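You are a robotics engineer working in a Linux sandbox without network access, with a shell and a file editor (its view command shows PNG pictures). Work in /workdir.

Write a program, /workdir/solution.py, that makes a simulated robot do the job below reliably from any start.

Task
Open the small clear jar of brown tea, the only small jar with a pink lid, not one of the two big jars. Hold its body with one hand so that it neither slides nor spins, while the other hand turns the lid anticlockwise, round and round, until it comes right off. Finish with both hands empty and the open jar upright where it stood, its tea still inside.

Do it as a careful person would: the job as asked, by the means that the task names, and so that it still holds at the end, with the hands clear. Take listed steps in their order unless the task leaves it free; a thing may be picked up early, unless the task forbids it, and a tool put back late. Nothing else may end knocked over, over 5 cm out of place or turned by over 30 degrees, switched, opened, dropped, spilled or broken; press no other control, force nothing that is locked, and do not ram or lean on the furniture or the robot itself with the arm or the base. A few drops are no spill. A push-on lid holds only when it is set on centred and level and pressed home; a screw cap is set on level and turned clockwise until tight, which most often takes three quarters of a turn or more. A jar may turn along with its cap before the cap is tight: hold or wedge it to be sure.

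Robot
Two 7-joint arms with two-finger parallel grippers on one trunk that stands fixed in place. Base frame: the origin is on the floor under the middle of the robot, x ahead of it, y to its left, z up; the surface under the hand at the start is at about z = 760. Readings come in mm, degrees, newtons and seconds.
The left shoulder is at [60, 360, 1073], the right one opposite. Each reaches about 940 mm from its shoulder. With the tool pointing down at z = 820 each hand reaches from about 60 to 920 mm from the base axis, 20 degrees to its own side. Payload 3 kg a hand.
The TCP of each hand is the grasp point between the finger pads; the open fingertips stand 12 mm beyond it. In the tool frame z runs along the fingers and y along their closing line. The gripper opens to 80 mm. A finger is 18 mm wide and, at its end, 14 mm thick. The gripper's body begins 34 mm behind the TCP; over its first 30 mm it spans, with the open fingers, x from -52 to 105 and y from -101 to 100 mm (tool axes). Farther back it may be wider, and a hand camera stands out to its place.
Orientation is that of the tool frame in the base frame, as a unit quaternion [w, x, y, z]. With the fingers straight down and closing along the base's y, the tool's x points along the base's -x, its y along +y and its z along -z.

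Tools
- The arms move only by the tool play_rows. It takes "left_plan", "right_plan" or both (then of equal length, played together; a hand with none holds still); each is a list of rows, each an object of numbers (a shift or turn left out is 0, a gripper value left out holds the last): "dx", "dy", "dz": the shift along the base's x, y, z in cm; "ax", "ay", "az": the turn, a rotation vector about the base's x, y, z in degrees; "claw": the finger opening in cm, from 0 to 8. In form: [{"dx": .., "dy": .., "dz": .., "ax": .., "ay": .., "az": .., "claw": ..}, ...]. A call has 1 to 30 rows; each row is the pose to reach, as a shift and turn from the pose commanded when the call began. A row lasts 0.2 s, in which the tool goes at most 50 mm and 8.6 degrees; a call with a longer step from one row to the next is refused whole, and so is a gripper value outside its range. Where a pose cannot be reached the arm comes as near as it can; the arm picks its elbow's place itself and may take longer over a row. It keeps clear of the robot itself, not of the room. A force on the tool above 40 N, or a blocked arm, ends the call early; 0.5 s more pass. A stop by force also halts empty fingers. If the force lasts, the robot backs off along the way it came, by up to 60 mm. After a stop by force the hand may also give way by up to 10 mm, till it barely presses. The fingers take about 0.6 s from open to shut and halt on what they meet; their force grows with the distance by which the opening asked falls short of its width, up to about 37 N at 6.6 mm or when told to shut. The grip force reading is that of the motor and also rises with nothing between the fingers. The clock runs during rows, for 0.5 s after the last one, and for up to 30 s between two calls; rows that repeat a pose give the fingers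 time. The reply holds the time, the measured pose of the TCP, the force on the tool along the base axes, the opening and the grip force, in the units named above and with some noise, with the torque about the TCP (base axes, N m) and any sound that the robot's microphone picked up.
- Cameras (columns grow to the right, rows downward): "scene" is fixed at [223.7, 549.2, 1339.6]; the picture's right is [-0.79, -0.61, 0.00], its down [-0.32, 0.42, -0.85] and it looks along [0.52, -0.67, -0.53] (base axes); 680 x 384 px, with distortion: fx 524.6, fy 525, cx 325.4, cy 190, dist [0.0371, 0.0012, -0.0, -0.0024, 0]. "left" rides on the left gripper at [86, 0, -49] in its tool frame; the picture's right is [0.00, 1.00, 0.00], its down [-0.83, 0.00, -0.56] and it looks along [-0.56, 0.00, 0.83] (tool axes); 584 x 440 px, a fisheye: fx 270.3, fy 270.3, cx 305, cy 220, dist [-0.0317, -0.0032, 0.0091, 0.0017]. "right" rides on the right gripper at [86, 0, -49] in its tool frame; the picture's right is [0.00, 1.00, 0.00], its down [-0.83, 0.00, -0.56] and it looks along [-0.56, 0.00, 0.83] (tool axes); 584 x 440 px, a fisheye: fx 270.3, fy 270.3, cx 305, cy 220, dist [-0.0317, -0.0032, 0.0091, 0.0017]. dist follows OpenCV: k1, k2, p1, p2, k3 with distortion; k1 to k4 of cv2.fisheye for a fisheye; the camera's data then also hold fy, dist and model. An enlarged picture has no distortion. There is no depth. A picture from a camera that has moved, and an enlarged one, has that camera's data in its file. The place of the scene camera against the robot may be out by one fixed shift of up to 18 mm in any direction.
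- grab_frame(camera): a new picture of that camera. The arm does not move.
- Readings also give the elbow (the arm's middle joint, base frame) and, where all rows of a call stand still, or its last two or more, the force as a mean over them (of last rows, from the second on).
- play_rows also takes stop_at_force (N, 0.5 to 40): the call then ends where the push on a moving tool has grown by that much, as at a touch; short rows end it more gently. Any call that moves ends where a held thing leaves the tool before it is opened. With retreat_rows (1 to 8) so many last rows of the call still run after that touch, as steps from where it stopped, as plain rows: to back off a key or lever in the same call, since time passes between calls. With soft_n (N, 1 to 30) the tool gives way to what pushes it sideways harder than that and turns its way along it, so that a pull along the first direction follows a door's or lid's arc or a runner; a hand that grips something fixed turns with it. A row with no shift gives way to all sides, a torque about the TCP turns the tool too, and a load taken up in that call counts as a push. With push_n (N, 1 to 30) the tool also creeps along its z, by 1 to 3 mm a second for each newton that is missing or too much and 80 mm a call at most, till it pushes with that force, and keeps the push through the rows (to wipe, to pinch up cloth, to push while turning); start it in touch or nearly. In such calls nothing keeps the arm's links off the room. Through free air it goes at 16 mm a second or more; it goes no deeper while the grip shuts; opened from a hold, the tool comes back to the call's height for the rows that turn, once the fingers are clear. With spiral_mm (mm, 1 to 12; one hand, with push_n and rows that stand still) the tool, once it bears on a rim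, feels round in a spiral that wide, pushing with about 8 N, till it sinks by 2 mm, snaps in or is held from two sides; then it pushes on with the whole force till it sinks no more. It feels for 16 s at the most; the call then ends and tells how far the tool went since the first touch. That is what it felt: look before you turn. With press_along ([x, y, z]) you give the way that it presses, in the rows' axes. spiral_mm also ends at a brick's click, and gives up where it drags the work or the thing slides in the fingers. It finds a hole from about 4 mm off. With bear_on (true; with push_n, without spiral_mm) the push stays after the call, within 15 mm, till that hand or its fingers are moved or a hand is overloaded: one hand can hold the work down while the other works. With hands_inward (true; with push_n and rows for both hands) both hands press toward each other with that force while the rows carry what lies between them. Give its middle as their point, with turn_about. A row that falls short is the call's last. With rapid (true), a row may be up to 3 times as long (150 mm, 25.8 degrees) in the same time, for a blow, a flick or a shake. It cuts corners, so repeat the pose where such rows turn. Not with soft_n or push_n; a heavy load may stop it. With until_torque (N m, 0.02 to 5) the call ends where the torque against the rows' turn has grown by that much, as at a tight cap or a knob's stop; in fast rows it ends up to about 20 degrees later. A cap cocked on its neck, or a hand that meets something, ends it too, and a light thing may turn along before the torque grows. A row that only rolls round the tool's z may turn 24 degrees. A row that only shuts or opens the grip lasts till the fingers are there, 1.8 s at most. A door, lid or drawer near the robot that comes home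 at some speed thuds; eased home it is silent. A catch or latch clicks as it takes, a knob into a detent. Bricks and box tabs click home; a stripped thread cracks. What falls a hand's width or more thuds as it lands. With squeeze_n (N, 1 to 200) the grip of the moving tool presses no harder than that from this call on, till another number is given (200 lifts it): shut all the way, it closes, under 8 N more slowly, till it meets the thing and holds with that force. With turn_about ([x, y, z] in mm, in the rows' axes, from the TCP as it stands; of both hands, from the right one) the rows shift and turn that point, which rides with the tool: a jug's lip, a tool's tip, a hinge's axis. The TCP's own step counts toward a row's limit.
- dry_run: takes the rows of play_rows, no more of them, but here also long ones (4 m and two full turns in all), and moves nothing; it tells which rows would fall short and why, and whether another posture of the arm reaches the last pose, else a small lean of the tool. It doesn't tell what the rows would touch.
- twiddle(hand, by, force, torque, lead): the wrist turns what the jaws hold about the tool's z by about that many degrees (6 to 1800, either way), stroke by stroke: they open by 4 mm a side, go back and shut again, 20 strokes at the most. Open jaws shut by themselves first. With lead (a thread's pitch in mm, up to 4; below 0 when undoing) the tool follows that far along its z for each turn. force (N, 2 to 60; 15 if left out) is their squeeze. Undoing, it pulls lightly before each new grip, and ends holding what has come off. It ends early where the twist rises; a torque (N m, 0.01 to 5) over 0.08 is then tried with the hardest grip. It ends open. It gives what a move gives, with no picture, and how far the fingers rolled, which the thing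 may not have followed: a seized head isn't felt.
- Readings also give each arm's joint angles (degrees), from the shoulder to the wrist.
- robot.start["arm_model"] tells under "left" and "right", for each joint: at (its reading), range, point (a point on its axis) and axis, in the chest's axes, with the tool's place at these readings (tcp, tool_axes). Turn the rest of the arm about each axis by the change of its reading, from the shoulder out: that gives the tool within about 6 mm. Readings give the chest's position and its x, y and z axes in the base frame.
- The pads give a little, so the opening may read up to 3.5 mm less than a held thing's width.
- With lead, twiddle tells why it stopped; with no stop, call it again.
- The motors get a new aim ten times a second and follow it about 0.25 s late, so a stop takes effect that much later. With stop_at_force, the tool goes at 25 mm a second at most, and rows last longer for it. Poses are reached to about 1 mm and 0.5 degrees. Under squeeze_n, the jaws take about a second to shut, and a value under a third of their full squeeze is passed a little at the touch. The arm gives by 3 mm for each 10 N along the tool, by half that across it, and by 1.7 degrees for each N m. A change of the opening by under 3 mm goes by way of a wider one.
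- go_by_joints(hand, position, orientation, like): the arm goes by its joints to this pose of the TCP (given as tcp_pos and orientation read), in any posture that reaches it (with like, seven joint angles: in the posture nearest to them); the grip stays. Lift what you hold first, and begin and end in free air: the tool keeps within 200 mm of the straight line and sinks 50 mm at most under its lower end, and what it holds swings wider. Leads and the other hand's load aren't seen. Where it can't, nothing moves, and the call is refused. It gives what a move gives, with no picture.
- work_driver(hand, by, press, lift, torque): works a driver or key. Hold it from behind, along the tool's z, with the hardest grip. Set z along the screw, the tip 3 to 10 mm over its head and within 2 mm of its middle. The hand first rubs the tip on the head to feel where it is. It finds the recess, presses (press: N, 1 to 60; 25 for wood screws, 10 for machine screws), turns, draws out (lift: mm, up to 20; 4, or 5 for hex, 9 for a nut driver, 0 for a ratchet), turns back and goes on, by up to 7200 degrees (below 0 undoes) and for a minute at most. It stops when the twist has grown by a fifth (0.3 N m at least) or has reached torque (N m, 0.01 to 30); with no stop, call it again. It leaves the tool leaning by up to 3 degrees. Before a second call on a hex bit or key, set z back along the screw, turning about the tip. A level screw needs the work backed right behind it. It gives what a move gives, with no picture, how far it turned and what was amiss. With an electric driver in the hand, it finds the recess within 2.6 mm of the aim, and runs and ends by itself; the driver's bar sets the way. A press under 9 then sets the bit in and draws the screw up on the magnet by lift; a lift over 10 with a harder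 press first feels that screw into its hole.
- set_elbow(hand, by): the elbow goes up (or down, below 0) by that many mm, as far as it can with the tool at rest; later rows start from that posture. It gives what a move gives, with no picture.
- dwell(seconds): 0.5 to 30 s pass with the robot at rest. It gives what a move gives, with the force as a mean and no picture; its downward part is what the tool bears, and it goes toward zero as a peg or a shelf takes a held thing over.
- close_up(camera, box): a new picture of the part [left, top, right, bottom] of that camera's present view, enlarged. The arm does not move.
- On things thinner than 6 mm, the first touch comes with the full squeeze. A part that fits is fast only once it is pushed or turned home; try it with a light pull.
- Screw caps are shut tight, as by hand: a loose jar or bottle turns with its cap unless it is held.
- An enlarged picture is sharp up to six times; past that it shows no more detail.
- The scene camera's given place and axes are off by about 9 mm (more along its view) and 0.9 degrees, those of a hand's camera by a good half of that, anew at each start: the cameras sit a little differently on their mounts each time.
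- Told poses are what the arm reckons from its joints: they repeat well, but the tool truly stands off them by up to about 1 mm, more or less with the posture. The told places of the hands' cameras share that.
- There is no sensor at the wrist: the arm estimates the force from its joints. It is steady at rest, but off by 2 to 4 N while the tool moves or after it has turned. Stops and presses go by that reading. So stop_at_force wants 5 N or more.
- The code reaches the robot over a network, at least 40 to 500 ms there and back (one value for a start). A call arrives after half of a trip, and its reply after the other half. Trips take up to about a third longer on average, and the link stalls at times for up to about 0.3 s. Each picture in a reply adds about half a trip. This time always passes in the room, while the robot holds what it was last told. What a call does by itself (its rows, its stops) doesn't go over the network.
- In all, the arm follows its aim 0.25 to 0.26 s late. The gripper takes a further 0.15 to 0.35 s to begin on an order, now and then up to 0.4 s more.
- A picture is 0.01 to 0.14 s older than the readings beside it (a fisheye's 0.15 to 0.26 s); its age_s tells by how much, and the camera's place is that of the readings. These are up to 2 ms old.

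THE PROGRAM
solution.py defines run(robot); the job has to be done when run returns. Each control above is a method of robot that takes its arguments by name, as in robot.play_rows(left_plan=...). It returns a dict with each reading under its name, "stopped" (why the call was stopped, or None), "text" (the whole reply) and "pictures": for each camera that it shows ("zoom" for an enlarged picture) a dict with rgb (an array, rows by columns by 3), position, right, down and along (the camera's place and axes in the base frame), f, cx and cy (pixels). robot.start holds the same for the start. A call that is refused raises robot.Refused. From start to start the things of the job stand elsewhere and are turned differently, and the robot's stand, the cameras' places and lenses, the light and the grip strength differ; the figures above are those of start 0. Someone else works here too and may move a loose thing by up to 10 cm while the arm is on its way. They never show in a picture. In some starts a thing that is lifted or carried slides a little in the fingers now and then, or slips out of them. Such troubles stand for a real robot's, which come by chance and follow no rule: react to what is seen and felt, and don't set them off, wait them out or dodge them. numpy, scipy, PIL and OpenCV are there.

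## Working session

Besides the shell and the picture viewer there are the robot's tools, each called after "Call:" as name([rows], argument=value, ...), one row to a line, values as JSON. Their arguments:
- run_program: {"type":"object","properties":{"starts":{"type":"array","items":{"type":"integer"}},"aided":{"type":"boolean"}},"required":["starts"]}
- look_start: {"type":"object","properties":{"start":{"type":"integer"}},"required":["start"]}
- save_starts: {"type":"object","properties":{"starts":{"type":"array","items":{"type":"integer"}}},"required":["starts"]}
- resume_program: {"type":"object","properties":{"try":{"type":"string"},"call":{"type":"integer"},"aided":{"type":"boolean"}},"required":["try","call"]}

Start 0 reads:
time_s: 0.0
left_tcp_pos: [501.9, 317.1, 1092.5]
left_orientation: [0.0, 0.001, 1.0, 0.0]
left_ft_force: [0.0, 0.0, 0.0]
left_torque: [0.0, 0.0, 0.0]
left_gripper_width: 80.0
left_finger_force: 0.2
left_joint angles: [2.2, -18.9, 3.1, 135.6, 1.1, 63.3, 4.6]
left_elbow: [34.9, 357.1, 1398.8]
right_tcp_pos: [592.5, -169.7, 1008.1]
right_orientation: [0.0, 0.0, 1.0, 0.0]
right_ft_force: [0.0, 0.0, 0.0]
right_torque: [0.0, 0.0, 0.0]
right_gripper_width: 80.0
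right_finger_force: 0.1
right_joint angles: [14.7, 6.9, 5.1, 119.6, -0.8, 53.5, 20.2]
right_elbow: [174.0, -323.2, 1377.1]
chest position: [0.2, 0.0, 1073.0]
chest axes: [[1.0, -0.0002, 0.0], [0.0002, 1.0, 0.0], [0.0, 0.0, 1.0]]
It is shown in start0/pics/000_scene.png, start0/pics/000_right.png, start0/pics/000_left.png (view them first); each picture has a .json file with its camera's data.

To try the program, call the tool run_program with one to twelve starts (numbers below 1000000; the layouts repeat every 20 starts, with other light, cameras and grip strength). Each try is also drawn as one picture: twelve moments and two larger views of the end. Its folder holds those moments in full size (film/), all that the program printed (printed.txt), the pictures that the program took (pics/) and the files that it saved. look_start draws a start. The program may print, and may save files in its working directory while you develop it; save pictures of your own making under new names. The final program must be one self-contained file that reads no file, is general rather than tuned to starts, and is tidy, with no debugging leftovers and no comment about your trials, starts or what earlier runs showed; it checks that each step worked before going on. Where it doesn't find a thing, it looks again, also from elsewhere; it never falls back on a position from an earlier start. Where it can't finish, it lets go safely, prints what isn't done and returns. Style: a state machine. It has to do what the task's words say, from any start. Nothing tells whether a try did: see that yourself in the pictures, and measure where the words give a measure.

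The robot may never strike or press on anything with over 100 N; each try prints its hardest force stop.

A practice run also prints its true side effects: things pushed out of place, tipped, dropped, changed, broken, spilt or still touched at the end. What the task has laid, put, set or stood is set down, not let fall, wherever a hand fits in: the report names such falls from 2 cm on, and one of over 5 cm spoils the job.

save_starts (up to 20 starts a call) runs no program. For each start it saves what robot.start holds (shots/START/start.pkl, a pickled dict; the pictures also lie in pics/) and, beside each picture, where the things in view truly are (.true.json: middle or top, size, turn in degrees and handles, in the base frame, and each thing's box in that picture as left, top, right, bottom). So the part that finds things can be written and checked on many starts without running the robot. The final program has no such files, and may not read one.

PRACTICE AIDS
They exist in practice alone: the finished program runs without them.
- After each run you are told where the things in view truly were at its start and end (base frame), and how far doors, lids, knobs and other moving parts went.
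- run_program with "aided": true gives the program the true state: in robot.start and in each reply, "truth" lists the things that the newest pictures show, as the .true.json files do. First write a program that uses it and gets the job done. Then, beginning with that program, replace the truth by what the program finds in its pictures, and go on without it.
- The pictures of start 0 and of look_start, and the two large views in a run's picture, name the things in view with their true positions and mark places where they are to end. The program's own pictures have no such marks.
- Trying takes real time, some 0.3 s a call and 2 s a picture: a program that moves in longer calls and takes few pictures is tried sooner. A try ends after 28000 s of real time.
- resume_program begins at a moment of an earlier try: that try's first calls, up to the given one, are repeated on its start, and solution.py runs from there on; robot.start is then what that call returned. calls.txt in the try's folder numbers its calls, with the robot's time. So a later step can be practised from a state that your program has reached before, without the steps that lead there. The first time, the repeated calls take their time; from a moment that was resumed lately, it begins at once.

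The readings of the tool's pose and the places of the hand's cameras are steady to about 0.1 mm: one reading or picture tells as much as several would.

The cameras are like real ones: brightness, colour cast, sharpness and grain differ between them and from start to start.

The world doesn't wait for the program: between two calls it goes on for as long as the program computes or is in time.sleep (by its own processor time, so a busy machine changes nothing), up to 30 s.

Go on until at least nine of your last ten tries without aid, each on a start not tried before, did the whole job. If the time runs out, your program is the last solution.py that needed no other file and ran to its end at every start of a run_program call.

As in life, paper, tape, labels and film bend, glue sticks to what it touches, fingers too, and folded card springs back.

```bash
cd /workdir; ls -laR . | head -50; cat start0/pics/*.json; nproc; free -g; python3 -c "import cv2,scipy,numpy;print(cv2.__version__,scipy.__version__,numpy.__version__)"
```

```text
.:
total 16
drwxr-xr-x  4 agent agent 4096 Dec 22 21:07 .
drwxr-xr-x 22 root  root  4096 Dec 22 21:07 ..
drwxr-xr-x  2 agent agent 4096 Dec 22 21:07 pics
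drwxr-xr-x  3 agent agent 4096 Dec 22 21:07 start0

./pics:
total 8
drwxr-xr-x 2 agent agent 4096 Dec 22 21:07 .
drwxr-xr-x 4 agent agent 4096 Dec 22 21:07 ..

./start0:
total 12
drwxr-xr-x 3 agent agent 4096 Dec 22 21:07 .
drwxr-xr-x 4 agent agent 4096 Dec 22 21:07 ..
drwxr-xr-x 2 agent agent 4096 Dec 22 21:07 pics

./start0/pics:
total 1048
drwxr-xr-x 2 agent agent   4096 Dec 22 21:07 .
drwxr-xr-x 3 agent agent   4096 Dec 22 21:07 ..
-rw-r--r-- 1 agent agent    271 Jan  1  1970 000_left.json
-rw-r--r-- 1 agent agent 356220 Jan  1  1970 000_left.png
-rw-r--r-- 1 agent agent    272 Jan  1  1970 000_right.json
-rw-r--r-- 1 agent agent 322217 Jan  1  1970 000_right.png
-rw-r--r-- 1 agent agent    273 Jan  1  1970 000_scene.json
-rw-r--r-- 1 agent agent 371496 Jan  1  1970 000_scene.png
{"position": [415.6, 316.9, 1141.6], "right": [0.0007, 1.0, -0.0016], "down": [0.8268, 0.0003, 0.5624], "along": [0.5624, -0.0017, -0.8269], "f": 270.3, "cx": 305.0, "cy": 220.0, "fy": 270.3, "dist": [-0.0317, -0.0032, 0.0091, 0.0017], "model": "fisheye", "age_s": 0.181}{"position": [506.9, -169.2, 1056.6], "right": [0.0003, 1.0, -0.0017], "down": [0.8269, 0.0007, 0.5623], "along": [0.5623, -0.0016, -0.8269], "f": 270.3, "cx": 305.0, "cy": 220.0, "fy": 270.3, "dist": [-0.0317, -0.0032, 0.0091, 0.0017], "model": "fisheye", "age_s": 0.181}{"position": [223.7, 549.2, 1339.6], "right": [-0.7936, -0.6085, 0.0], "down": [-0.3233, 0.4217, -0.8471], "along": [0.5155, -0.6722, -0.5314], "f": 524.6, "cx": 325.4, "cy": 190.0, "fy": 525.0, "dist": [0.0371, 0.0012, -0.0, -0.0024, 0], "model": "radial", "age_s": 0.116}2
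               total        used        free      shared  buff/cache   available
Mem:               3           0           3           0           0           3
Swap:              0           0           0
4.12.0 1.16.1 2.3.5
```

View /workdir/start0/pics/000_scene.png

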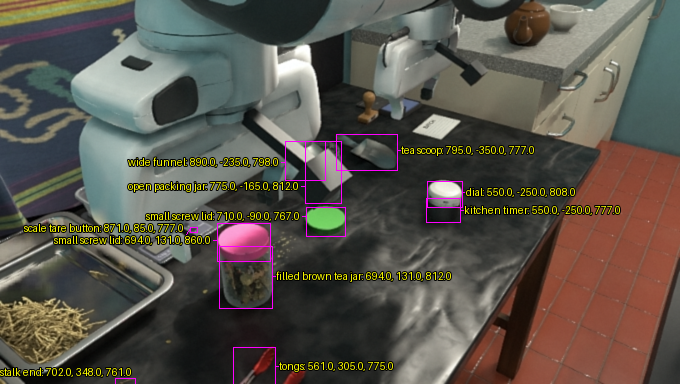

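View /workdir/start0/pics/000_right.png

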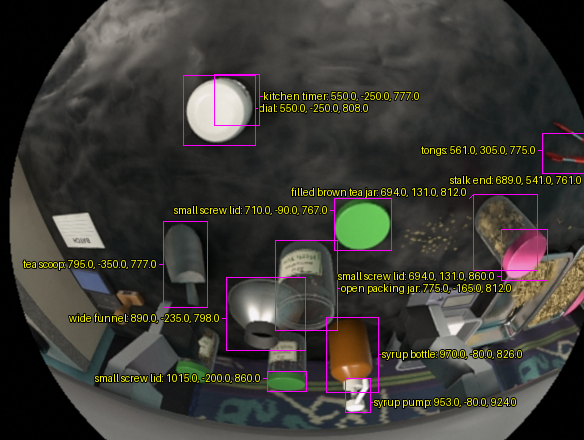

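View /workdir/start0/pics/000_left.png

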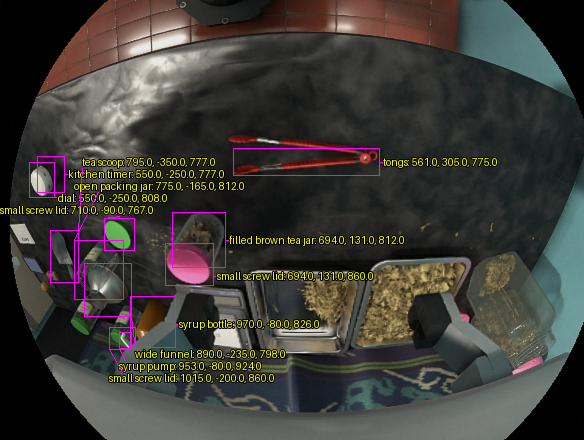

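Call:
save_starts(starts=[0,1,2,3,4,5,6,7,8,9,10,11,12,13,14,15,16,17,18,19])

```text
shots/0: start.pkl, pics/000_scene.true.json, pics/000_right.true.json, pics/000_left.true.json
shots/1: start.pkl, pics/000_scene.true.json, pics/000_right.true.json, pics/000_left.true.json
shots/2: start.pkl, pics/000_scene.true.json, pics/000_right.true.json, pics/000_left.true.json
shots/3: start.pkl, pics/000_scene.true.json, pics/000_right.true.json, pics/000_left.true.json
shots/4: start.pkl, pics/000_scene.true.json, pics/000_right.true.json, pics/000_left.true.json
shots/5: start.pkl, pics/000_scene.true.json, pics/000_right.true.json, pics/000_left.true.json
shots/6: start.pkl, pics/000_scene.true.json, pics/000_right.true.json, pics/000_left.true.json
shots/7: start.pkl, pics/000_scene.true.json, pics/000_right.true.json, pics/000_left.true.json
shots/8: start.pkl, pics/000_scene.true.json, pics/000_right.true.json, pics/000_left.true.json
shots/9: start.pkl, pics/000_scene.true.json, pics/000_right.true.json, pics/000_left.true.json
shots/10: start.pkl, pics/000_scene.true.json, pics/000_right.true.json, pics/000_left.true.json
shots/11: start.pkl, pics/000_scene.true.json, pics/000_right.true.json, pics/000_left.true.json
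shots/12: start.pkl, pics/000_scene.true.json, pics/000_right.true.json, pics/000_left.true.json
shots/13: start.pkl, pics/000_scene.true.json, pics/000_right.true.json, pics/000_left.true.json
shots/14: start.pkl, pics/000_scene.true.json, pics/000_right.true.json, pics/000_left.true.json
shots/15: start.pkl, pics/000_scene.true.json, pics/000_right.true.json, pics/000_left.true.json
shots/16: start.pkl, pics/000_scene.true.json, pics/000_right.true.json, pics/000_left.true.json
shots/17: start.pkl, pics/000_scene.true.json, pics/000_right.true.json, pics/000_left.true.json
shots/18: start.pkl, pics/000_scene.true.json, pics/000_right.true.json, pics/000_left.true.json
shots/19: start.pkl, pics/000_scene.true.json, pics/000_right.true.json, pics/000_left.true.json
```

```bash
cd /workdir; ls shots/0 shots/0/pics; cat shots/0/pics/*.true.json; python3 -c "
import pickle
d=pickle.load(open('shots/0/start.pkl','rb'))
for k,v in d.items():
    if k!='pictures': print(k,v)
for k,v in d['pictures'].items(): print(k,{a:b for a,b in v.items() if a!='rgb'})
"
```

```text
shots/0:
pics
start.pkl

shots/0/pics:
000_left.json
000_left.png
000_left.true.json
000_right.json
000_right.png
000_right.true.json
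000_scene.json
000_scene.png
000_scene.true.json
{"time_s": 0.0, "things": [{"name": "filled brown tea jar", "centre": [694.0, 131.0, 812.0], "size": [76.0, 76.0, 105.0], "yaw": 84.0, "tilt": 0, "foot_top_z": [760.0, 865.0], "box": [172, 212, 225, 267]}, {"name": "dial", "centre": [550.0, -250.0, 808.0], "moves": "turns", "axis": [0.0, 0.0, -1.0], "pivot": [550.0, -250.0, 799.0], "now": 0.0, "shut_open": [0.0, 355.0], "box": [29, 162, 54, 197]}, {"name": "kitchen timer", "centre": [550.0, -250.0, 777.0], "size": [62.0, 62.0, 34.0], "yaw": -90.0, "tilt": 0, "foot_top_z": [760.0, 794.0], "box": [37, 156, 64, 192]}, {"name": "open packing jar", "centre": [775.0, -165.0, 812.0], "size": [76.0, 76.0, 105.0], "yaw": -75.0, "tilt": 0, "foot_top_z": [760.0, 865.0], "box": [74, 240, 123, 299]}, {"name": "small screw lid", "centre": [710.0, -90.0, 767.0], "size": [76.0, 76.0, 14.0], "yaw": -90.0, "tilt": 0, "foot_top_z": [760.0, 774.0], "box": [104, 218, 134, 250]}, {"name": "tongs", "centre": [561.0, 305.0, 775.0], "size": [204.0, 38.0, 30.0], "yaw": -90.0, "tilt": 0, "foot_top_z": [760.0, 790.0], "handles": [[550.0, 328.0, 775.0]], "box": [233, 148, 379, 175]}, {"name": "small screw lid", "centre": [694.0, 131.0, 860.0], "size": [76.0, 76.0, 14.0], "yaw": 84.0, "tilt": 0, "foot_top_z": [853.0, 867.0], "box": [165, 243, 213, 285]}, {"name": "tea scoop", "centre": [795.0, -350.0, 777.0], "size": [169.0, 59.0, 35.0], "yaw": -8.0, "tilt": 0, "foot_top_z": [760.0, 795.0], "handles": [[845.0, -359.0, 780.0]], "box": [50, 230, 78, 282]}, {"name": "wide funnel", "centre": [890.0, -235.0, 798.0], "size": [138.0, 138.0, 76.0], "yaw": -90.0, "tilt": 180, "foot_top_z": [760.0, 836.0], "box": [84, 263, 131, 316]}, {"name": "syrup pump", "centre": [953.0, -80.0, 924.0], "handles": [[970.0, -80.0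, 936.0]], "moves": "slides", "axis": [0.0, 0.0, -1.0], "now": -0.0, "shut_open": [0.0, 13.0], "box": [119, 332, 131, 348]}, {"name": "stalk end", "centre": [702.0, 348.0, 761.0], "size": [24.0, 9.0, 2.0], "yaw": 60.0, "tilt": 0, "foot_top_z": [760.0, 762.0]}, {"name": "syrup bottle", "centre": [970.0, -80.0, 826.0], "size": [76.0, 76.0, 132.0], "yaw": -90.0, "tilt": 0, "foot_top_z": [760.0, 892.0], "box": [130, 296, 175, 347]}, {"name": "stalk end", "centre": [689.0, 541.0, 761.0], "size": [24.0, 9.0, 2.0], "yaw": -55.0, "tilt": 0, "foot_top_z": [760.0, 762.0]}, {"name": "scale tare button", "centre": [871.0, 85.0, 777.0], "handles": [[871.0, 85.0, 779.0]], "moves": "slides", "axis": [0.0, 0.0, -1.0], "now": -0.0, "shut_open": [0.0, 2.0]}, {"name": "small screw lid", "centre": [1015.0, -200.0, 860.0], "size": [76.0, 76.0, 14.0], "yaw": -75.0, "tilt": 0, "foot_top_z": [853.0, 867.0], "box": [109, 327, 135, 349]}]}{"time_s": 0.0, "things": [{"name": "filled brown tea jar", "centre": [694.0, 131.0, 812.0], "size": [76.0, 76.0, 105.0], "yaw": 84.0, "tilt": 0, "foot_top_z": [760.0, 865.0], "box": [473, 194, 537, 270]}, {"name": "dial", "centre": [550.0, -250.0, 808.0], "moves": "turns", "axis": [0.0, 0.0, -1.0], "pivot": [550.0, -250.0, 799.0], "now": 0.0, "shut_open": [0.0, 355.0], "box": [183, 75, 255, 145]}, {"name": "kitchen timer", "centre": [550.0, -250.0, 777.0], "size": [62.0, 62.0, 34.0], "yaw": -90.0, "tilt": 0, "foot_top_z": [760.0, 794.0], "box": [214, 74, 259, 125]}, {"name": "open packing jar", "centre": [775.0, -165.0, 812.0], "size": [76.0, 76.0, 105.0], "yaw": -75.0, "tilt": 0, "foot_top_z": [760.0, 865.0], "box": [275, 240, 337, 330]}, {"name": "small screw lid", "centre": [710.0, -90.0, 767.0], "size": [76.0, 76.0, 14.0], "yaw": -90.0, "tilt": 0, "foot_top_z":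 [760.0, 774.0], "box": [334, 198, 391, 250]}, {"name": "tongs", "centre": [561.0, 305.0, 775.0], "size": [204.0, 38.0, 30.0], "yaw": -90.0, "tilt": 0, "foot_top_z": [760.0, 790.0], "handles": [[550.0, 328.0, 775.0]], "box": [542, 133, 603, 173]}, {"name": "small screw lid", "centre": [694.0, 131.0, 860.0], "size": [76.0, 76.0, 14.0], "yaw": 84.0, "tilt": 0, "foot_top_z": [853.0, 867.0], "box": [501, 229, 547, 280]}, {"name": "tea scoop", "centre": [795.0, -350.0, 777.0], "size": [169.0, 59.0, 35.0], "yaw": -8.0, "tilt": 0, "foot_top_z": [760.0, 795.0], "handles": [[845.0, -359.0, 780.0]], "box": [163, 221, 207, 307]}, {"name": "wide funnel", "centre": [890.0, -235.0, 798.0], "size": [138.0, 138.0, 76.0], "yaw": -90.0, "tilt": 180, "foot_top_z": [760.0, 836.0], "box": [226, 277, 305, 350]}, {"name": "syrup pump", "centre": [953.0, -80.0, 924.0], "handles": [[970.0, -80.0, 936.0]], "moves": "slides", "axis": [0.0, 0.0, -1.0], "now": -0.0, "shut_open": [0.0, 13.0], "box": [345, 378, 370, 412]}, {"name": "stalk end", "centre": [702.0, 348.0, 761.0], "size": [24.0, 9.0, 2.0], "yaw": 60.0, "tilt": 0, "foot_top_z": [760.0, 762.0]}, {"name": "syrup bottle", "centre": [970.0, -80.0, 826.0], "size": [76.0, 76.0, 132.0], "yaw": -90.0, "tilt": 0, "foot_top_z": [760.0, 892.0], "box": [326, 317, 378, 392]}, {"name": "stalk end", "centre": [689.0, 541.0, 761.0], "size": [24.0, 9.0, 2.0], "yaw": -55.0, "tilt": 0, "foot_top_z": [760.0, 762.0], "box": [596, 212, 602, 219]}, {"name": "scale tare button", "centre": [871.0, 85.0, 777.0], "handles": [[871.0, 85.0, 779.0]], "moves": "slides", "axis": [0.0, 0.0, -1.0], "now": -0.0, "shut_open": [0.0, 2.0]}, {"name": "small screw lid", "centre": [1015.0, -200.0, 860.0], "size": [76.0, 76.0, 14.0], "yaw": -75.0, "tilt": 0, "foot_top_z": [853.0,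 867.0], "box": [267, 371, 306, 391]}]}{"time_s": 0.0, "things": [{"name": "filled brown tea jar", "centre": [694.0, 131.0, 812.0], "size": [76.0, 76.0, 105.0], "yaw": 84.0, "tilt": 0, "foot_top_z": [760.0, 865.0], "box": [219, 246, 272, 308]}, {"name": "dial", "centre": [550.0, -250.0, 808.0], "moves": "turns", "axis": [0.0, 0.0, -1.0], "pivot": [550.0, -250.0, 799.0], "now": 0.0, "shut_open": [0.0, 355.0], "box": [427, 181, 462, 207]}, {"name": "kitchen timer", "centre": [550.0, -250.0, 777.0], "size": [62.0, 62.0, 34.0], "yaw": -90.0, "tilt": 0, "foot_top_z": [760.0, 794.0], "box": [426, 198, 460, 222]}, {"name": "open packing jar", "centre": [775.0, -165.0, 812.0], "size": [76.0, 76.0, 105.0], "yaw": -75.0, "tilt": 0, "foot_top_z": [760.0, 865.0], "box": [305, 141, 341, 203]}, {"name": "small screw lid", "centre": [710.0, -90.0, 767.0], "size": [76.0, 76.0, 14.0], "yaw": -90.0, "tilt": 0, "foot_top_z": [760.0, 774.0], "box": [306, 207, 345, 236]}, {"name": "tongs", "centre": [561.0, 305.0, 775.0], "size": [204.0, 38.0, 30.0], "yaw": -90.0, "tilt": 0, "foot_top_z": [760.0, 790.0], "handles": [[550.0, 328.0, 775.0]], "box": [233, 347, 275, 390]}, {"name": "small screw lid", "centre": [694.0, 131.0, 860.0], "size": [76.0, 76.0, 14.0], "yaw": 84.0, "tilt": 0, "foot_top_z": [853.0, 867.0], "box": [217, 223, 270, 261]}, {"name": "tea scoop", "centre": [795.0, -350.0, 777.0], "size": [169.0, 59.0, 35.0], "yaw": -8.0, "tilt": 0, "foot_top_z": [760.0, 795.0], "handles": [[845.0, -359.0, 780.0]], "box": [336, 134, 397, 170]}, {"name": "wide funnel", "centre": [890.0, -235.0, 798.0], "size": [138.0, 138.0, 76.0], "yaw": -90.0, "tilt": 180, "foot_top_z": [760.0, 836.0], "box": [285, 141, 325, 180]}, {"name": "syrup pump", "centre": [953.0, -80.0, 924.0], "handles": [[970.0, -80.0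, 936.0]], "moves": "slides", "axis": [0.0, 0.0, -1.0], "now": -0.0, "shut_open": [0.0, 13.0]}, {"name": "stalk end", "centre": [702.0, 348.0, 761.0], "size": [24.0, 9.0, 2.0], "yaw": 60.0, "tilt": 0, "foot_top_z": [760.0, 762.0], "box": [115, 378, 135, 390]}, {"name": "syrup bottle", "centre": [970.0, -80.0, 826.0], "size": [76.0, 76.0, 132.0], "yaw": -90.0, "tilt": 0, "foot_top_z": [760.0, 892.0]}, {"name": "stalk end", "centre": [689.0, 541.0, 761.0], "size": [24.0, 9.0, 2.0], "yaw": -55.0, "tilt": 0, "foot_top_z": [760.0, 762.0]}, {"name": "scale tare button", "centre": [871.0, 85.0, 777.0], "handles": [[871.0, 85.0, 779.0]], "moves": "slides", "axis": [0.0, 0.0, -1.0], "now": -0.0, "shut_open": [0.0, 2.0], "box": [190, 227, 197, 232]}, {"name": "small screw lid", "centre": [1015.0, -200.0, 860.0], "size": [76.0, 76.0, 14.0], "yaw": -75.0, "tilt": 0, "foot_top_z": [853.0, 867.0]}]}stopped None
text time_s: 0.0
left_tcp_pos: [501.9, 317.1, 1092.5]
left_orientation: [0.0, 0.001, 1.0, 0.0]
left_ft_force: [0.0, 0.0, 0.0]
left_torque: [0.0, 0.0, 0.0]
left_gripper_width: 80.0
left_finger_force: 0.2
left_joint angles: [2.2, -18.9, 3.1, 135.6, 1.1, 63.3, 4.6]
left_elbow: [34.9, 357.1, 1398.8]
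right_tcp_pos: [592.5, -169.7, 1008.1]
right_orientation: [0.0, 0.0, 1.0, 0.0]
right_ft_force: [0.0, 0.0, 0.0]
right_torque: [0.0, 0.0, 0.0]
right_gripper_width: 80.0
right_finger_force: 0.1
right_joint angles: [14.7, 6.9, 5.1, 119.6, -0.8, 53.5, 20.2]
right_elbow: [174.0, -323.2, 1377.1]
chest position: [0.2, 0.0, 1073.0]
chest axes: [[1.0, -0.0002, 0.0], [0.0002, 1.0, 0.0], [0.0, 0.0, 1.0]]
time_s 0.0
left_tcp_pos [501.9, 317.1, 1092.5]
left_orientation [0.0, 0.001, 1.0, 0.0]
left_ft_force [0.0, 0.0, 0.0]
left_torque [0.0, 0.0, 0.0]
left_gripper_width 80.0
left_finger_force 0.2
left_joint angles [2.2, -18.9, 3.1, 135.6, 1.1, 63.3, 4.6]
left_elbow [34.9, 357.1, 1398.8]
right_tcp_pos [592.5, -169.7, 1008.1]
right_orientation [0.0, 0.0, 1.0, 0.0]
right_ft_force [0.0, 0.0, 0.0]
right_torque [0.0, 0.0, 0.0]
right_gripper_width 80.0
right_finger_force 0.1
right_joint angles [14.7, 6.9, 5.1, 119.6, -0.8, 53.5, 20.2]
right_elbow [174.0, -323.2, 1377.1]
chest position [0.2, 0.0, 1073.0]
chest axes [[1.0, -0.0002, 0.0], [0.0002, 1.0, 0.0], [0.0, 0.0, 1.0]]
arm_model {'left': {'at': [2.23, -18.91, 3.05, 135.63, 1.1, 63.26, 4.58], 'range': [[-164.0, 164.0], [-99.0, 99.0], [-164.0, 164.0], [6.0, 174.0], [-164.0, 164.0], [-33.0, 179.0], [-209.0, 119.0]], 'point': [[60.0, 360.0, 0.0], [60.0, 360.0, 0.0], [-42.3, 364.0, 298.9], [35.4, 356.6, 325.6], [414.1, 324.4, 226.5], [414.1, 324.4, 226.5], [501.8, 317.3, 119.5]], 'axis': [[0.0, 0.0, -1.0], [0.0389, 0.9992, 0.0], [0.3238, -0.0126, -0.946], [0.0892, 0.9959, 0.0172], [-0.8901, 0.0719, 0.45], [0.0806, 0.9967, 0.0001], [0.0, -0.0001, 1.0]], 'slides': [False, False, False, False, False, False, False], 'tcp': [501.8, 317.3, 19.5], 'tool_axes': [[-1.0, 0.0008, 0.0], [0.0008, 1.0, 0.0001], [0.0, 0.0001, -1.0]]}, 'right': {'at': [14.75, 6.89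, 5.05, 119.61, -0.76, 53.53, 20.24], 'range': [[-164.0, 164.0], [-99.0, 99.0], [-164.0, 164.0], [6.0, 174.0], [-164.0, 164.0], [-33.0, 179.0], [-209.0, 119.0]], 'point': [[60.0, -360.0, 0.0], [60.0, -360.0, 0.0], [96.7, -350.3, 313.7], [173.7, -322.6, 303.9], [509.9, -200.0, 142.0], [509.9, -200.0, 142.0], [592.5, -169.6, 35.0]], 'axis': [[0.0, 0.0, 1.0], [-0.2546, 0.9671, 0.0], [0.116, 0.0305, 0.9928], [-0.3381, 0.941, 0.0106], [0.7547, 0.2778, -0.5944], [-0.3455, 0.9384, -0.0001], [0.0, -0.0001, -1.0]], 'slides': [False, False, False, False, False, False, False], 'tcp': [592.5, -169.6, -65.0], 'tool_axes': [[-1.0, 0.0005, 0.0], [0.0005, 1.0, -0.0001], [0.0, -0.0001, -1.0]]}}
scene {'position': array([ 223.7,  549.2, 1339.6]), 'right': array([-0.7936, -0.6085,  0.    ]), 'down': array([-0.3233,  0.4217, -0.8471]), 'along': array([ 0.5155, -0.6722, -0.5314]), 'f': 524.6, 'cx': 325.4, 'cy': 190.0, 'fy': 525.0, 'dist': array([ 0.0371,  0.0012, -0.    , -0.0024,  0.    ]), 'model': 'radial', 'age_s': 0.116}
right {'position': array([ 506.9, -169.2, 1056.6]), 'right': array([ 3.0e-04,  1.0e+00, -1.7e-03]), 'down': array([8.269e-01, 7.000e-04, 5.623e-01]), 'along': array([ 0.5623, -0.0016, -0.8269]), 'f': 270.3, 'cx': 305.0, 'cy': 220.0, 'fy': 270.3, 'dist': array([-0.0317, -0.0032,  0.0091,  0.0017]), 'model': 'fisheye', 'age_s': 0.181}
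left {'position': array([ 415.6,  316.9, 1141.6]), 'right': array([ 7.0e-04,  1.0e+00, -1.6e-03]), 'down': array([8.268e-01, 3.000e-04, 5.624e-01]), 'along': array([ 0.5624, -0.0017, -0.8269]), 'f': 270.3, 'cx': 305.0, 'cy': 220.0, 'fy': 270.3, 'dist': array([-0.0317, -0.0032,  0.0091,  0.0017]), 'model': 'fisheye', 'age_s': 0.181}
```

```bash
cd /workdir; cat > /tmp/a.py <<'E'
import pickle,json,glob,numpy as np,cv2
ims={c:[] for c in ('scene','left','right')}
for s in range(20):
    d=pickle.load(open(f'shots/{s}/start.pkl','rb'))
    t=json.load(open(f'shots/{s}/pics/000_scene.true.json'))['things']
    print(s,d['left_tcp_pos'],d['right_tcp_pos'],d['chest position'],d['chest axes'][0],d['pictures']['scene']['position'])
    print('    ',[(x['name'][:12],[int(a) for a in x['centre']]) + ((x['size'],x['foot_top_z']) if 'filled' in x['name'] else ()) for x in t if x['name'] not in('dial','stalk end','syrup pump')])
    for c in ims: 
        im=d['pictures'][c]['rgb'][:,:,::-1].copy(); cv2.putText(im,str(s),(5,25),0,1,(0,255,255),2); ims[c].append(im)
for c in ims:
    print({i.shape for i in ims[c]})
    a=[cv2.resize(i,(480,int(480*i.shape[0]/i.shape[1]))) for i in ims[c]]
    cv2.imwrite(f'/tmp/m_{c}.jpg',np.vstack([np.hstack(a[i*4:i*4+4]) for i in range(5)]))
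E
python3 /tmp/a.py
```

```text
0 [501.9, 317.1, 1092.5] [592.5, -169.7, 1008.1] [0.2, 0.0, 1073.0] [1.0, -0.0002, 0.0] [ 223.7  549.2 1339.6]
     [('filled brown', [694, 131, 812], [76.0, 76.0, 105.0], [760.0, 865.0]), ('kitchen time', [550, -250, 777]), ('open packing', [775, -165, 812]), ('small screw ', [710, -90, 767]), ('tongs', [561, 305, 775]), ('small screw ', [694, 131, 860]), ('tea scoop', [795, -350, 777]), ('wide funnel', [890, -235, 798]), ('syrup bottle', [970, -80, 826]), ('scale tare b', [871, 85, 777]), ('small screw ', [1015, -200, 860])]
1 [573.8, 10.5, 1067.9] [461.9, -417.7, 1087.3] [0.2, -0.0, 1073.0] [1.0, 0.0, 0.0] [ 121.4 -705.  1418.5]
     [('filled brown', [425, -150, 812], [76.0, 76.0, 105.0], [760.0, 865.0]), ('small screw ', [425, -150, 860]), ('kitchen time', [500, -300, 777]), ('small screw ', [660, -140, 767]), ('open packing', [725, -215, 812]), ('tongs', [511, 255, 775]), ('tea scoop', [745, -400, 777])]
2 [527.4, 276.9, 1066.0] [547.8, -248.8, 1015.3] [-0.1, 0.2, 1073.0] [1.0, -0.0002, 0.0] [ 803.5  630.8 1303.3]
     [('filled brown', [738, 42, 812], [76.0, 76.0, 105.0], [760.0, 865.0]), ('kitchen time', [600, -250, 777]), ('tongs', [611, 305, 775]), ('open packing', [825, -165, 812]), ('small screw ', [760, -90, 767]), ('small screw ', [738, 42, 860]), ('tea scoop', [845, -350, 777])]
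3 [653.9, 193.0, 1060.0] [547.2, -330.1, 1077.2] [0.1, -0.0, 1073.1] [1.0, 0.0, 0.0] [ 897.2 -254.  1556.7]
     [('filled brown', [552, -40, 812], [76.0, 76.0, 105.0], [760.0, 865.0]), ('small screw ', [552, -40, 860]), ('kitchen time', [550, -200, 777]), ('tongs', [561, 355, 775]), ('scale tare b', [871, 136, 777]), ('scale power ', [893, 136, 777]), ('small screw ', [710, -40, 767]), ('tea scoop', [795, -300, 777]), ('open packing', [775, -115, 812]), ('filter bag p', [981, 162, 797]), ('stalk tray', [916, 365, 782]), ('weighing tub', [983, 162, 803]), ('kitchen scal', [959, 150, 770]), ('batch card', [735, -550, 761])]
4 [631.2, 240.3, 1010.7] [572.0, -193.7, 1103.0] [0.2, -0.1, 1073.1] [1.0, -0.0002, 0.0] [ 949.8  171.  1459.1]
     [('filled brown', [595, 13, 812], [76.0, 76.0, 105.0], [760.0, 865.0]), ('tongs', [611, 305, 775]), ('small screw ', [595, 13, 860]), ('kitchen time', [600, -250, 777]), ('open packing', [825, -165, 812]), ('small screw ', [760, -90, 767]), ('stalk tray', [966, 314, 782])]
5 [627.1, 144.4, 1024.5] [527.3, -299.0, 1046.1] [-0.0, 0.3, 1073.0] [1.0, 0.0, 0.0] [ 482.1  571.5 1336.4]
     [('filled brown', [388, -35, 812], [76.0, 76.0, 105.0], [760.0, 865.0]), ('kitchen time', [500, -250, 777]), ('scale tare b', [821, 86, 777]), ('tongs', [511, 305, 775]), ('small screw ', [388, -35, 860]), ('open packing', [725, -165, 812]), ('small screw ', [660, -90, 767]), ('tea scoop', [745, -350, 777]), ('filter bag p', [931, 112, 797]), ('weighing tub', [933, 112, 803]), ('stalk tray', [866, 315, 782]), ('kitchen scal', [909, 100, 770]), ('wide funnel', [840, -235, 798]), ('syrup bottle', [920, -80, 826])]
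6 [481.8, 58.8, 1041.3] [428.2, -466.6, 1098.5] [-0.1, -0.0, 1072.9] [1.0, 0.0, 0.0] [ 654.3 -589.6 1516.2]
     [('filled brown', [509, -194, 812], [76.0, 76.0, 105.0], [760.0, 865.0]), ('small screw ', [509, -194, 860]), ('tongs', [611, 255, 775]), ('kitchen time', [600, -300, 777]), ('small screw ', [760, -140, 767])]
7 [470.2, 457.5, 1006.5] [587.8, -2.3, 1105.1] [-0.1, 0.1, 1072.8] [1.0, -0.0002, 0.0] [ 173.8  772.7 1385.9]
     [('filled brown', [498, 176, 812], [76.0, 76.0, 105.0], [760.0, 865.0]), ('tongs', [611, 305, 775]), ('small screw ', [498, 176, 860]), ('small screw ', [760, -90, 767]), ('kitchen time', [600, -250, 777]), ('open packing', [825, -165, 812])]
8 [497.3, 237.5, 1011.9] [618.1, -257.8, 1012.2] [0.1, 0.1, 1073.1] [1.0, -0.0002, 0.0] [ 903.6 -321.7 1467.1]
     [('filled brown', [669, 14, 812], [76.0, 76.0, 105.0], [760.0, 865.0]), ('tongs', [561, 255, 775]), ('kitchen time', [550, -300, 777]), ('open packing', [775, -215, 812]), ('small screw ', [710, -140, 767]), ('small screw ', [669, 14, 860]), ('tea scoop', [795, -400, 777]), ('wide funnel', [890, -285, 798]), ('syrup bottle', [970, -130, 826]), ('small screw ', [1015, -250, 860]), ('empty capped', [1015, -250, 812])]
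9 [484.4, 438.2, 1105.8] [581.1, 11.9, 1064.0] [-0.0, -0.1, 1072.9] [1.0, 0.0, 0.0] [ 149.4  617.2 1354.4]
     [('filled brown', [643, 222, 812], [76.0, 76.0, 105.0], [760.0, 865.0]), ('small screw ', [643, 222, 860]), ('small screw ', [710, -90, 767]), ('tongs', [561, 305, 775]), ('open packing', [775, -165, 812]), ('kitchen time', [550, -250, 777]), ('scale tare b', [871, 86, 777])]
10 [598.1, 270.7, 1031.3] [490.9, -164.5, 1021.2] [0.0, -0.0, 1073.0] [1.0, 0.0, 0.0] [ 914.5 -244.1 1524.1]
     [('filled brown', [747, 44, 812], [76.0, 76.0, 105.0], [760.0, 865.0]), ('tongs', [611, 255, 775]), ('kitchen time', [600, -300, 777]), ('small screw ', [747, 44, 860]), ('small screw ', [760, -140, 767]), ('open packing', [825, -215, 812]), ('stalk tray', [966, 265, 782])]
11 [523.2, 408.7, 1028.7] [545.0, -92.8, 1006.2] [0.0, 0.0, 1072.9] [1.0, -0.0002, 0.0] [-115.2  660.8 1582.7]
     [('filled brown', [634, 139, 812], [76.0, 76.0, 105.0], [760.0, 865.0]), ('kitchen time', [550, -200, 777]), ('tongs', [561, 355, 775]), ('small screw ', [634, 139, 860]), ('small screw ', [710, -40, 767]), ('open packing', [775, -115, 812]), ('tea scoop', [795, -300, 777]), ('wide funnel', [890, -185, 798])]
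12 [510.2, 348.2, 1034.8] [622.2, -127.4, 1018.6] [-0.1, -0.0, 1073.1] [1.0, -0.0002, 0.0] [ 896.6 -359.7 1290. ]
     [('filled brown', [624, 121, 812], [76.0, 76.0, 105.0], [760.0, 865.0]), ('open packing', [725, -165, 812]), ('small screw ', [660, -90, 767]), ('tongs', [511, 305, 775]), ('small screw ', [624, 121, 860]), ('kitchen time', [500, -250, 777]), ('wide funnel', [840, -235, 798]), ('tea scoop', [745, -350, 777]), ('syrup bottle', [920, -80, 826]), ('small screw ', [965, -200, 860]), ('empty capped', [965, -200, 812]), ('stalk tray', [866, 314, 782]), ('kitchen scal', [909, 100, 770])]
13 [420.4, 313.9, 1092.8] [635.4, -129.7, 1001.9] [0.0, -0.1, 1073.0] [1.0, 0.0, 0.0] [  753.8 -1472.8  2140.1]
     [('filled brown', [431, 94, 812], [76.0, 76.0, 105.0], [760.0, 865.0]), ('small screw ', [710, -140, 767]), ('open packing', [775, -215, 812]), ('kitchen time', [550, -300, 777]), ('small screw ', [431, 94, 860]), ('tongs', [561, 255, 775]), ('wide funnel', [890, -285, 798]), ('syrup bottle', [970, -130, 826]), ('tea scoop', [795, -400, 777]), ('small screw ', [1015, -250, 860]), ('kitchen scal', [959, 50, 770]), ('empty capped', [1015, -250, 812]), ('filter bag p', [981, 62, 797]), ('weighing tub', [983, 62, 803])]
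14 [512.6, 295.2, 1066.4] [564.8, -156.4, 1058.7] [0.1, 0.0, 1073.0] [1.0, -0.0002, 0.0] [ 802.8  335.2 1497.1]
     [('filled brown', [570, 23, 812], [76.0, 76.0, 105.0], [760.0, 865.0]), ('small screw ', [570, 23, 860]), ('kitchen time', [550, -200, 777]), ('tongs', [561, 355, 775]), ('open packing', [775, -115, 812]), ('small screw ', [710, -40, 767]), ('tea scoop', [795, -300, 777]), ('wide funnel', [890, -185, 798])]
15 [608.2, 262.1, 996.5] [600.1, -199.2, 1074.8] [-0.1, -0.1, 1073.0] [1.0, -0.0002, 0.0] [ 309.3 -762.4 1556.2]
     [('filled brown', [676, 43, 812], [76.0, 76.0, 105.0], [760.0, 865.0]), ('tongs', [561, 305, 775]), ('small screw ', [676, 43, 860]), ('kitchen time', [550, -250, 777]), ('open packing', [775, -165, 812]), ('small screw ', [710, -90, 767]), ('stalk tray', [916, 314, 782]), ('tea scoop', [795, -350, 777]), ('wide funnel', [890, -235, 798]), ('filter bag p', [981, 112, 797])]
16 [611.3, 327.2, 1026.2] [617.0, -278.0, 1036.7] [-0.1, -0.1, 1073.1] [1.0, -0.0002, 0.0] [ 160.9  639.2 1399.2]
     [('filled brown', [453, 0, 812], [76.0, 76.0, 105.0], [760.0, 865.0]), ('tongs', [511, 355, 775]), ('tea scoop', [745, -300, 777]), ('kitchen time', [500, -200, 777]), ('open packing', [725, -115, 812]), ('wide funnel', [840, -185, 798]), ('stalk tray', [866, 364, 782]), ('small screw ', [660, -40, 767]), ('small screw ', [453, 0, 860]), ('scale tare b', [821, 135, 777]), ('scale power ', [843, 135, 777]), ('batch card', [685, -550, 761]), ('small screw ', [965, -340, 860]), ('rubber stamp', [850, -480, 799])]
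17 [549.4, 255.1, 1008.3] [567.6, -276.0, 1049.0] [-0.0, 0.1, 1073.0] [1.0, -0.0002, 0.0] [ 963.3 -236.4 1431.3]
     [('filled brown', [579, 1, 812], [76.0, 76.0, 105.0], [760.0, 865.0]), ('tongs', [611, 255, 775]), ('kitchen time', [600, -300, 777]), ('small screw ', [579, 1, 860]), ('open packing', [825, -215, 812]), ('small screw ', [760, -140, 767]), ('tea scoop', [845, -400, 777])]
18 [656.1, 31.8, 1018.6] [375.3, -410.7, 1046.1] [-0.0, -0.1, 1073.1] [1.0, 0.0, 0.0] [ 591.3  435.4 1321. ]
     [('filled brown', [453, -158, 812], [76.0, 76.0, 105.0], [760.0, 865.0]), ('small screw ', [660, -90, 767]), ('scale tare b', [821, 86, 777]), ('open packing', [725, -165, 812]), ('scale power ', [843, 86, 777]), ('small screw ', [453, -158, 860]), ('kitchen time', [500, -250, 777]), ('syrup bottle', [920, -80, 826]), ('filter bag p', [931, 112, 797]), ('weighing tub', [933, 112, 803]), ('kitchen scal', [909, 100, 770]), ('wide funnel', [840, -235, 798]), ('tongs', [511, 305, 775]), ('small screw ', [965, -200, 860])]
19 [596.9, 201.3, 999.4] [490.4, -258.7, 1022.7] [0.0, 0.0, 1073.0] [1.0, -0.0002, 0.0] [   41.4 -1528.1  2147.3]
     [('filled brown', [531, 7, 812], [76.0, 76.0, 105.0], [760.0, 865.0]), ('small screw ', [531, 7, 860]), ('kitchen time', [550, -250, 777]), ('tongs', [561, 305, 775]), ('open packing', [775, -165, 812]), ('small screw ', [710, -90, 767]), ('tea scoop', [795, -350, 777]), ('stalk tray', [916, 314, 782]), ('filter bag p', [981, 112, 797]), ('kitchen scal', [959, 100, 770]), ('weighing tub', [983, 112, 803])]
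{(384, 680, 3)}
{(440, 584, 3)}
{(440, 584, 3)}
```

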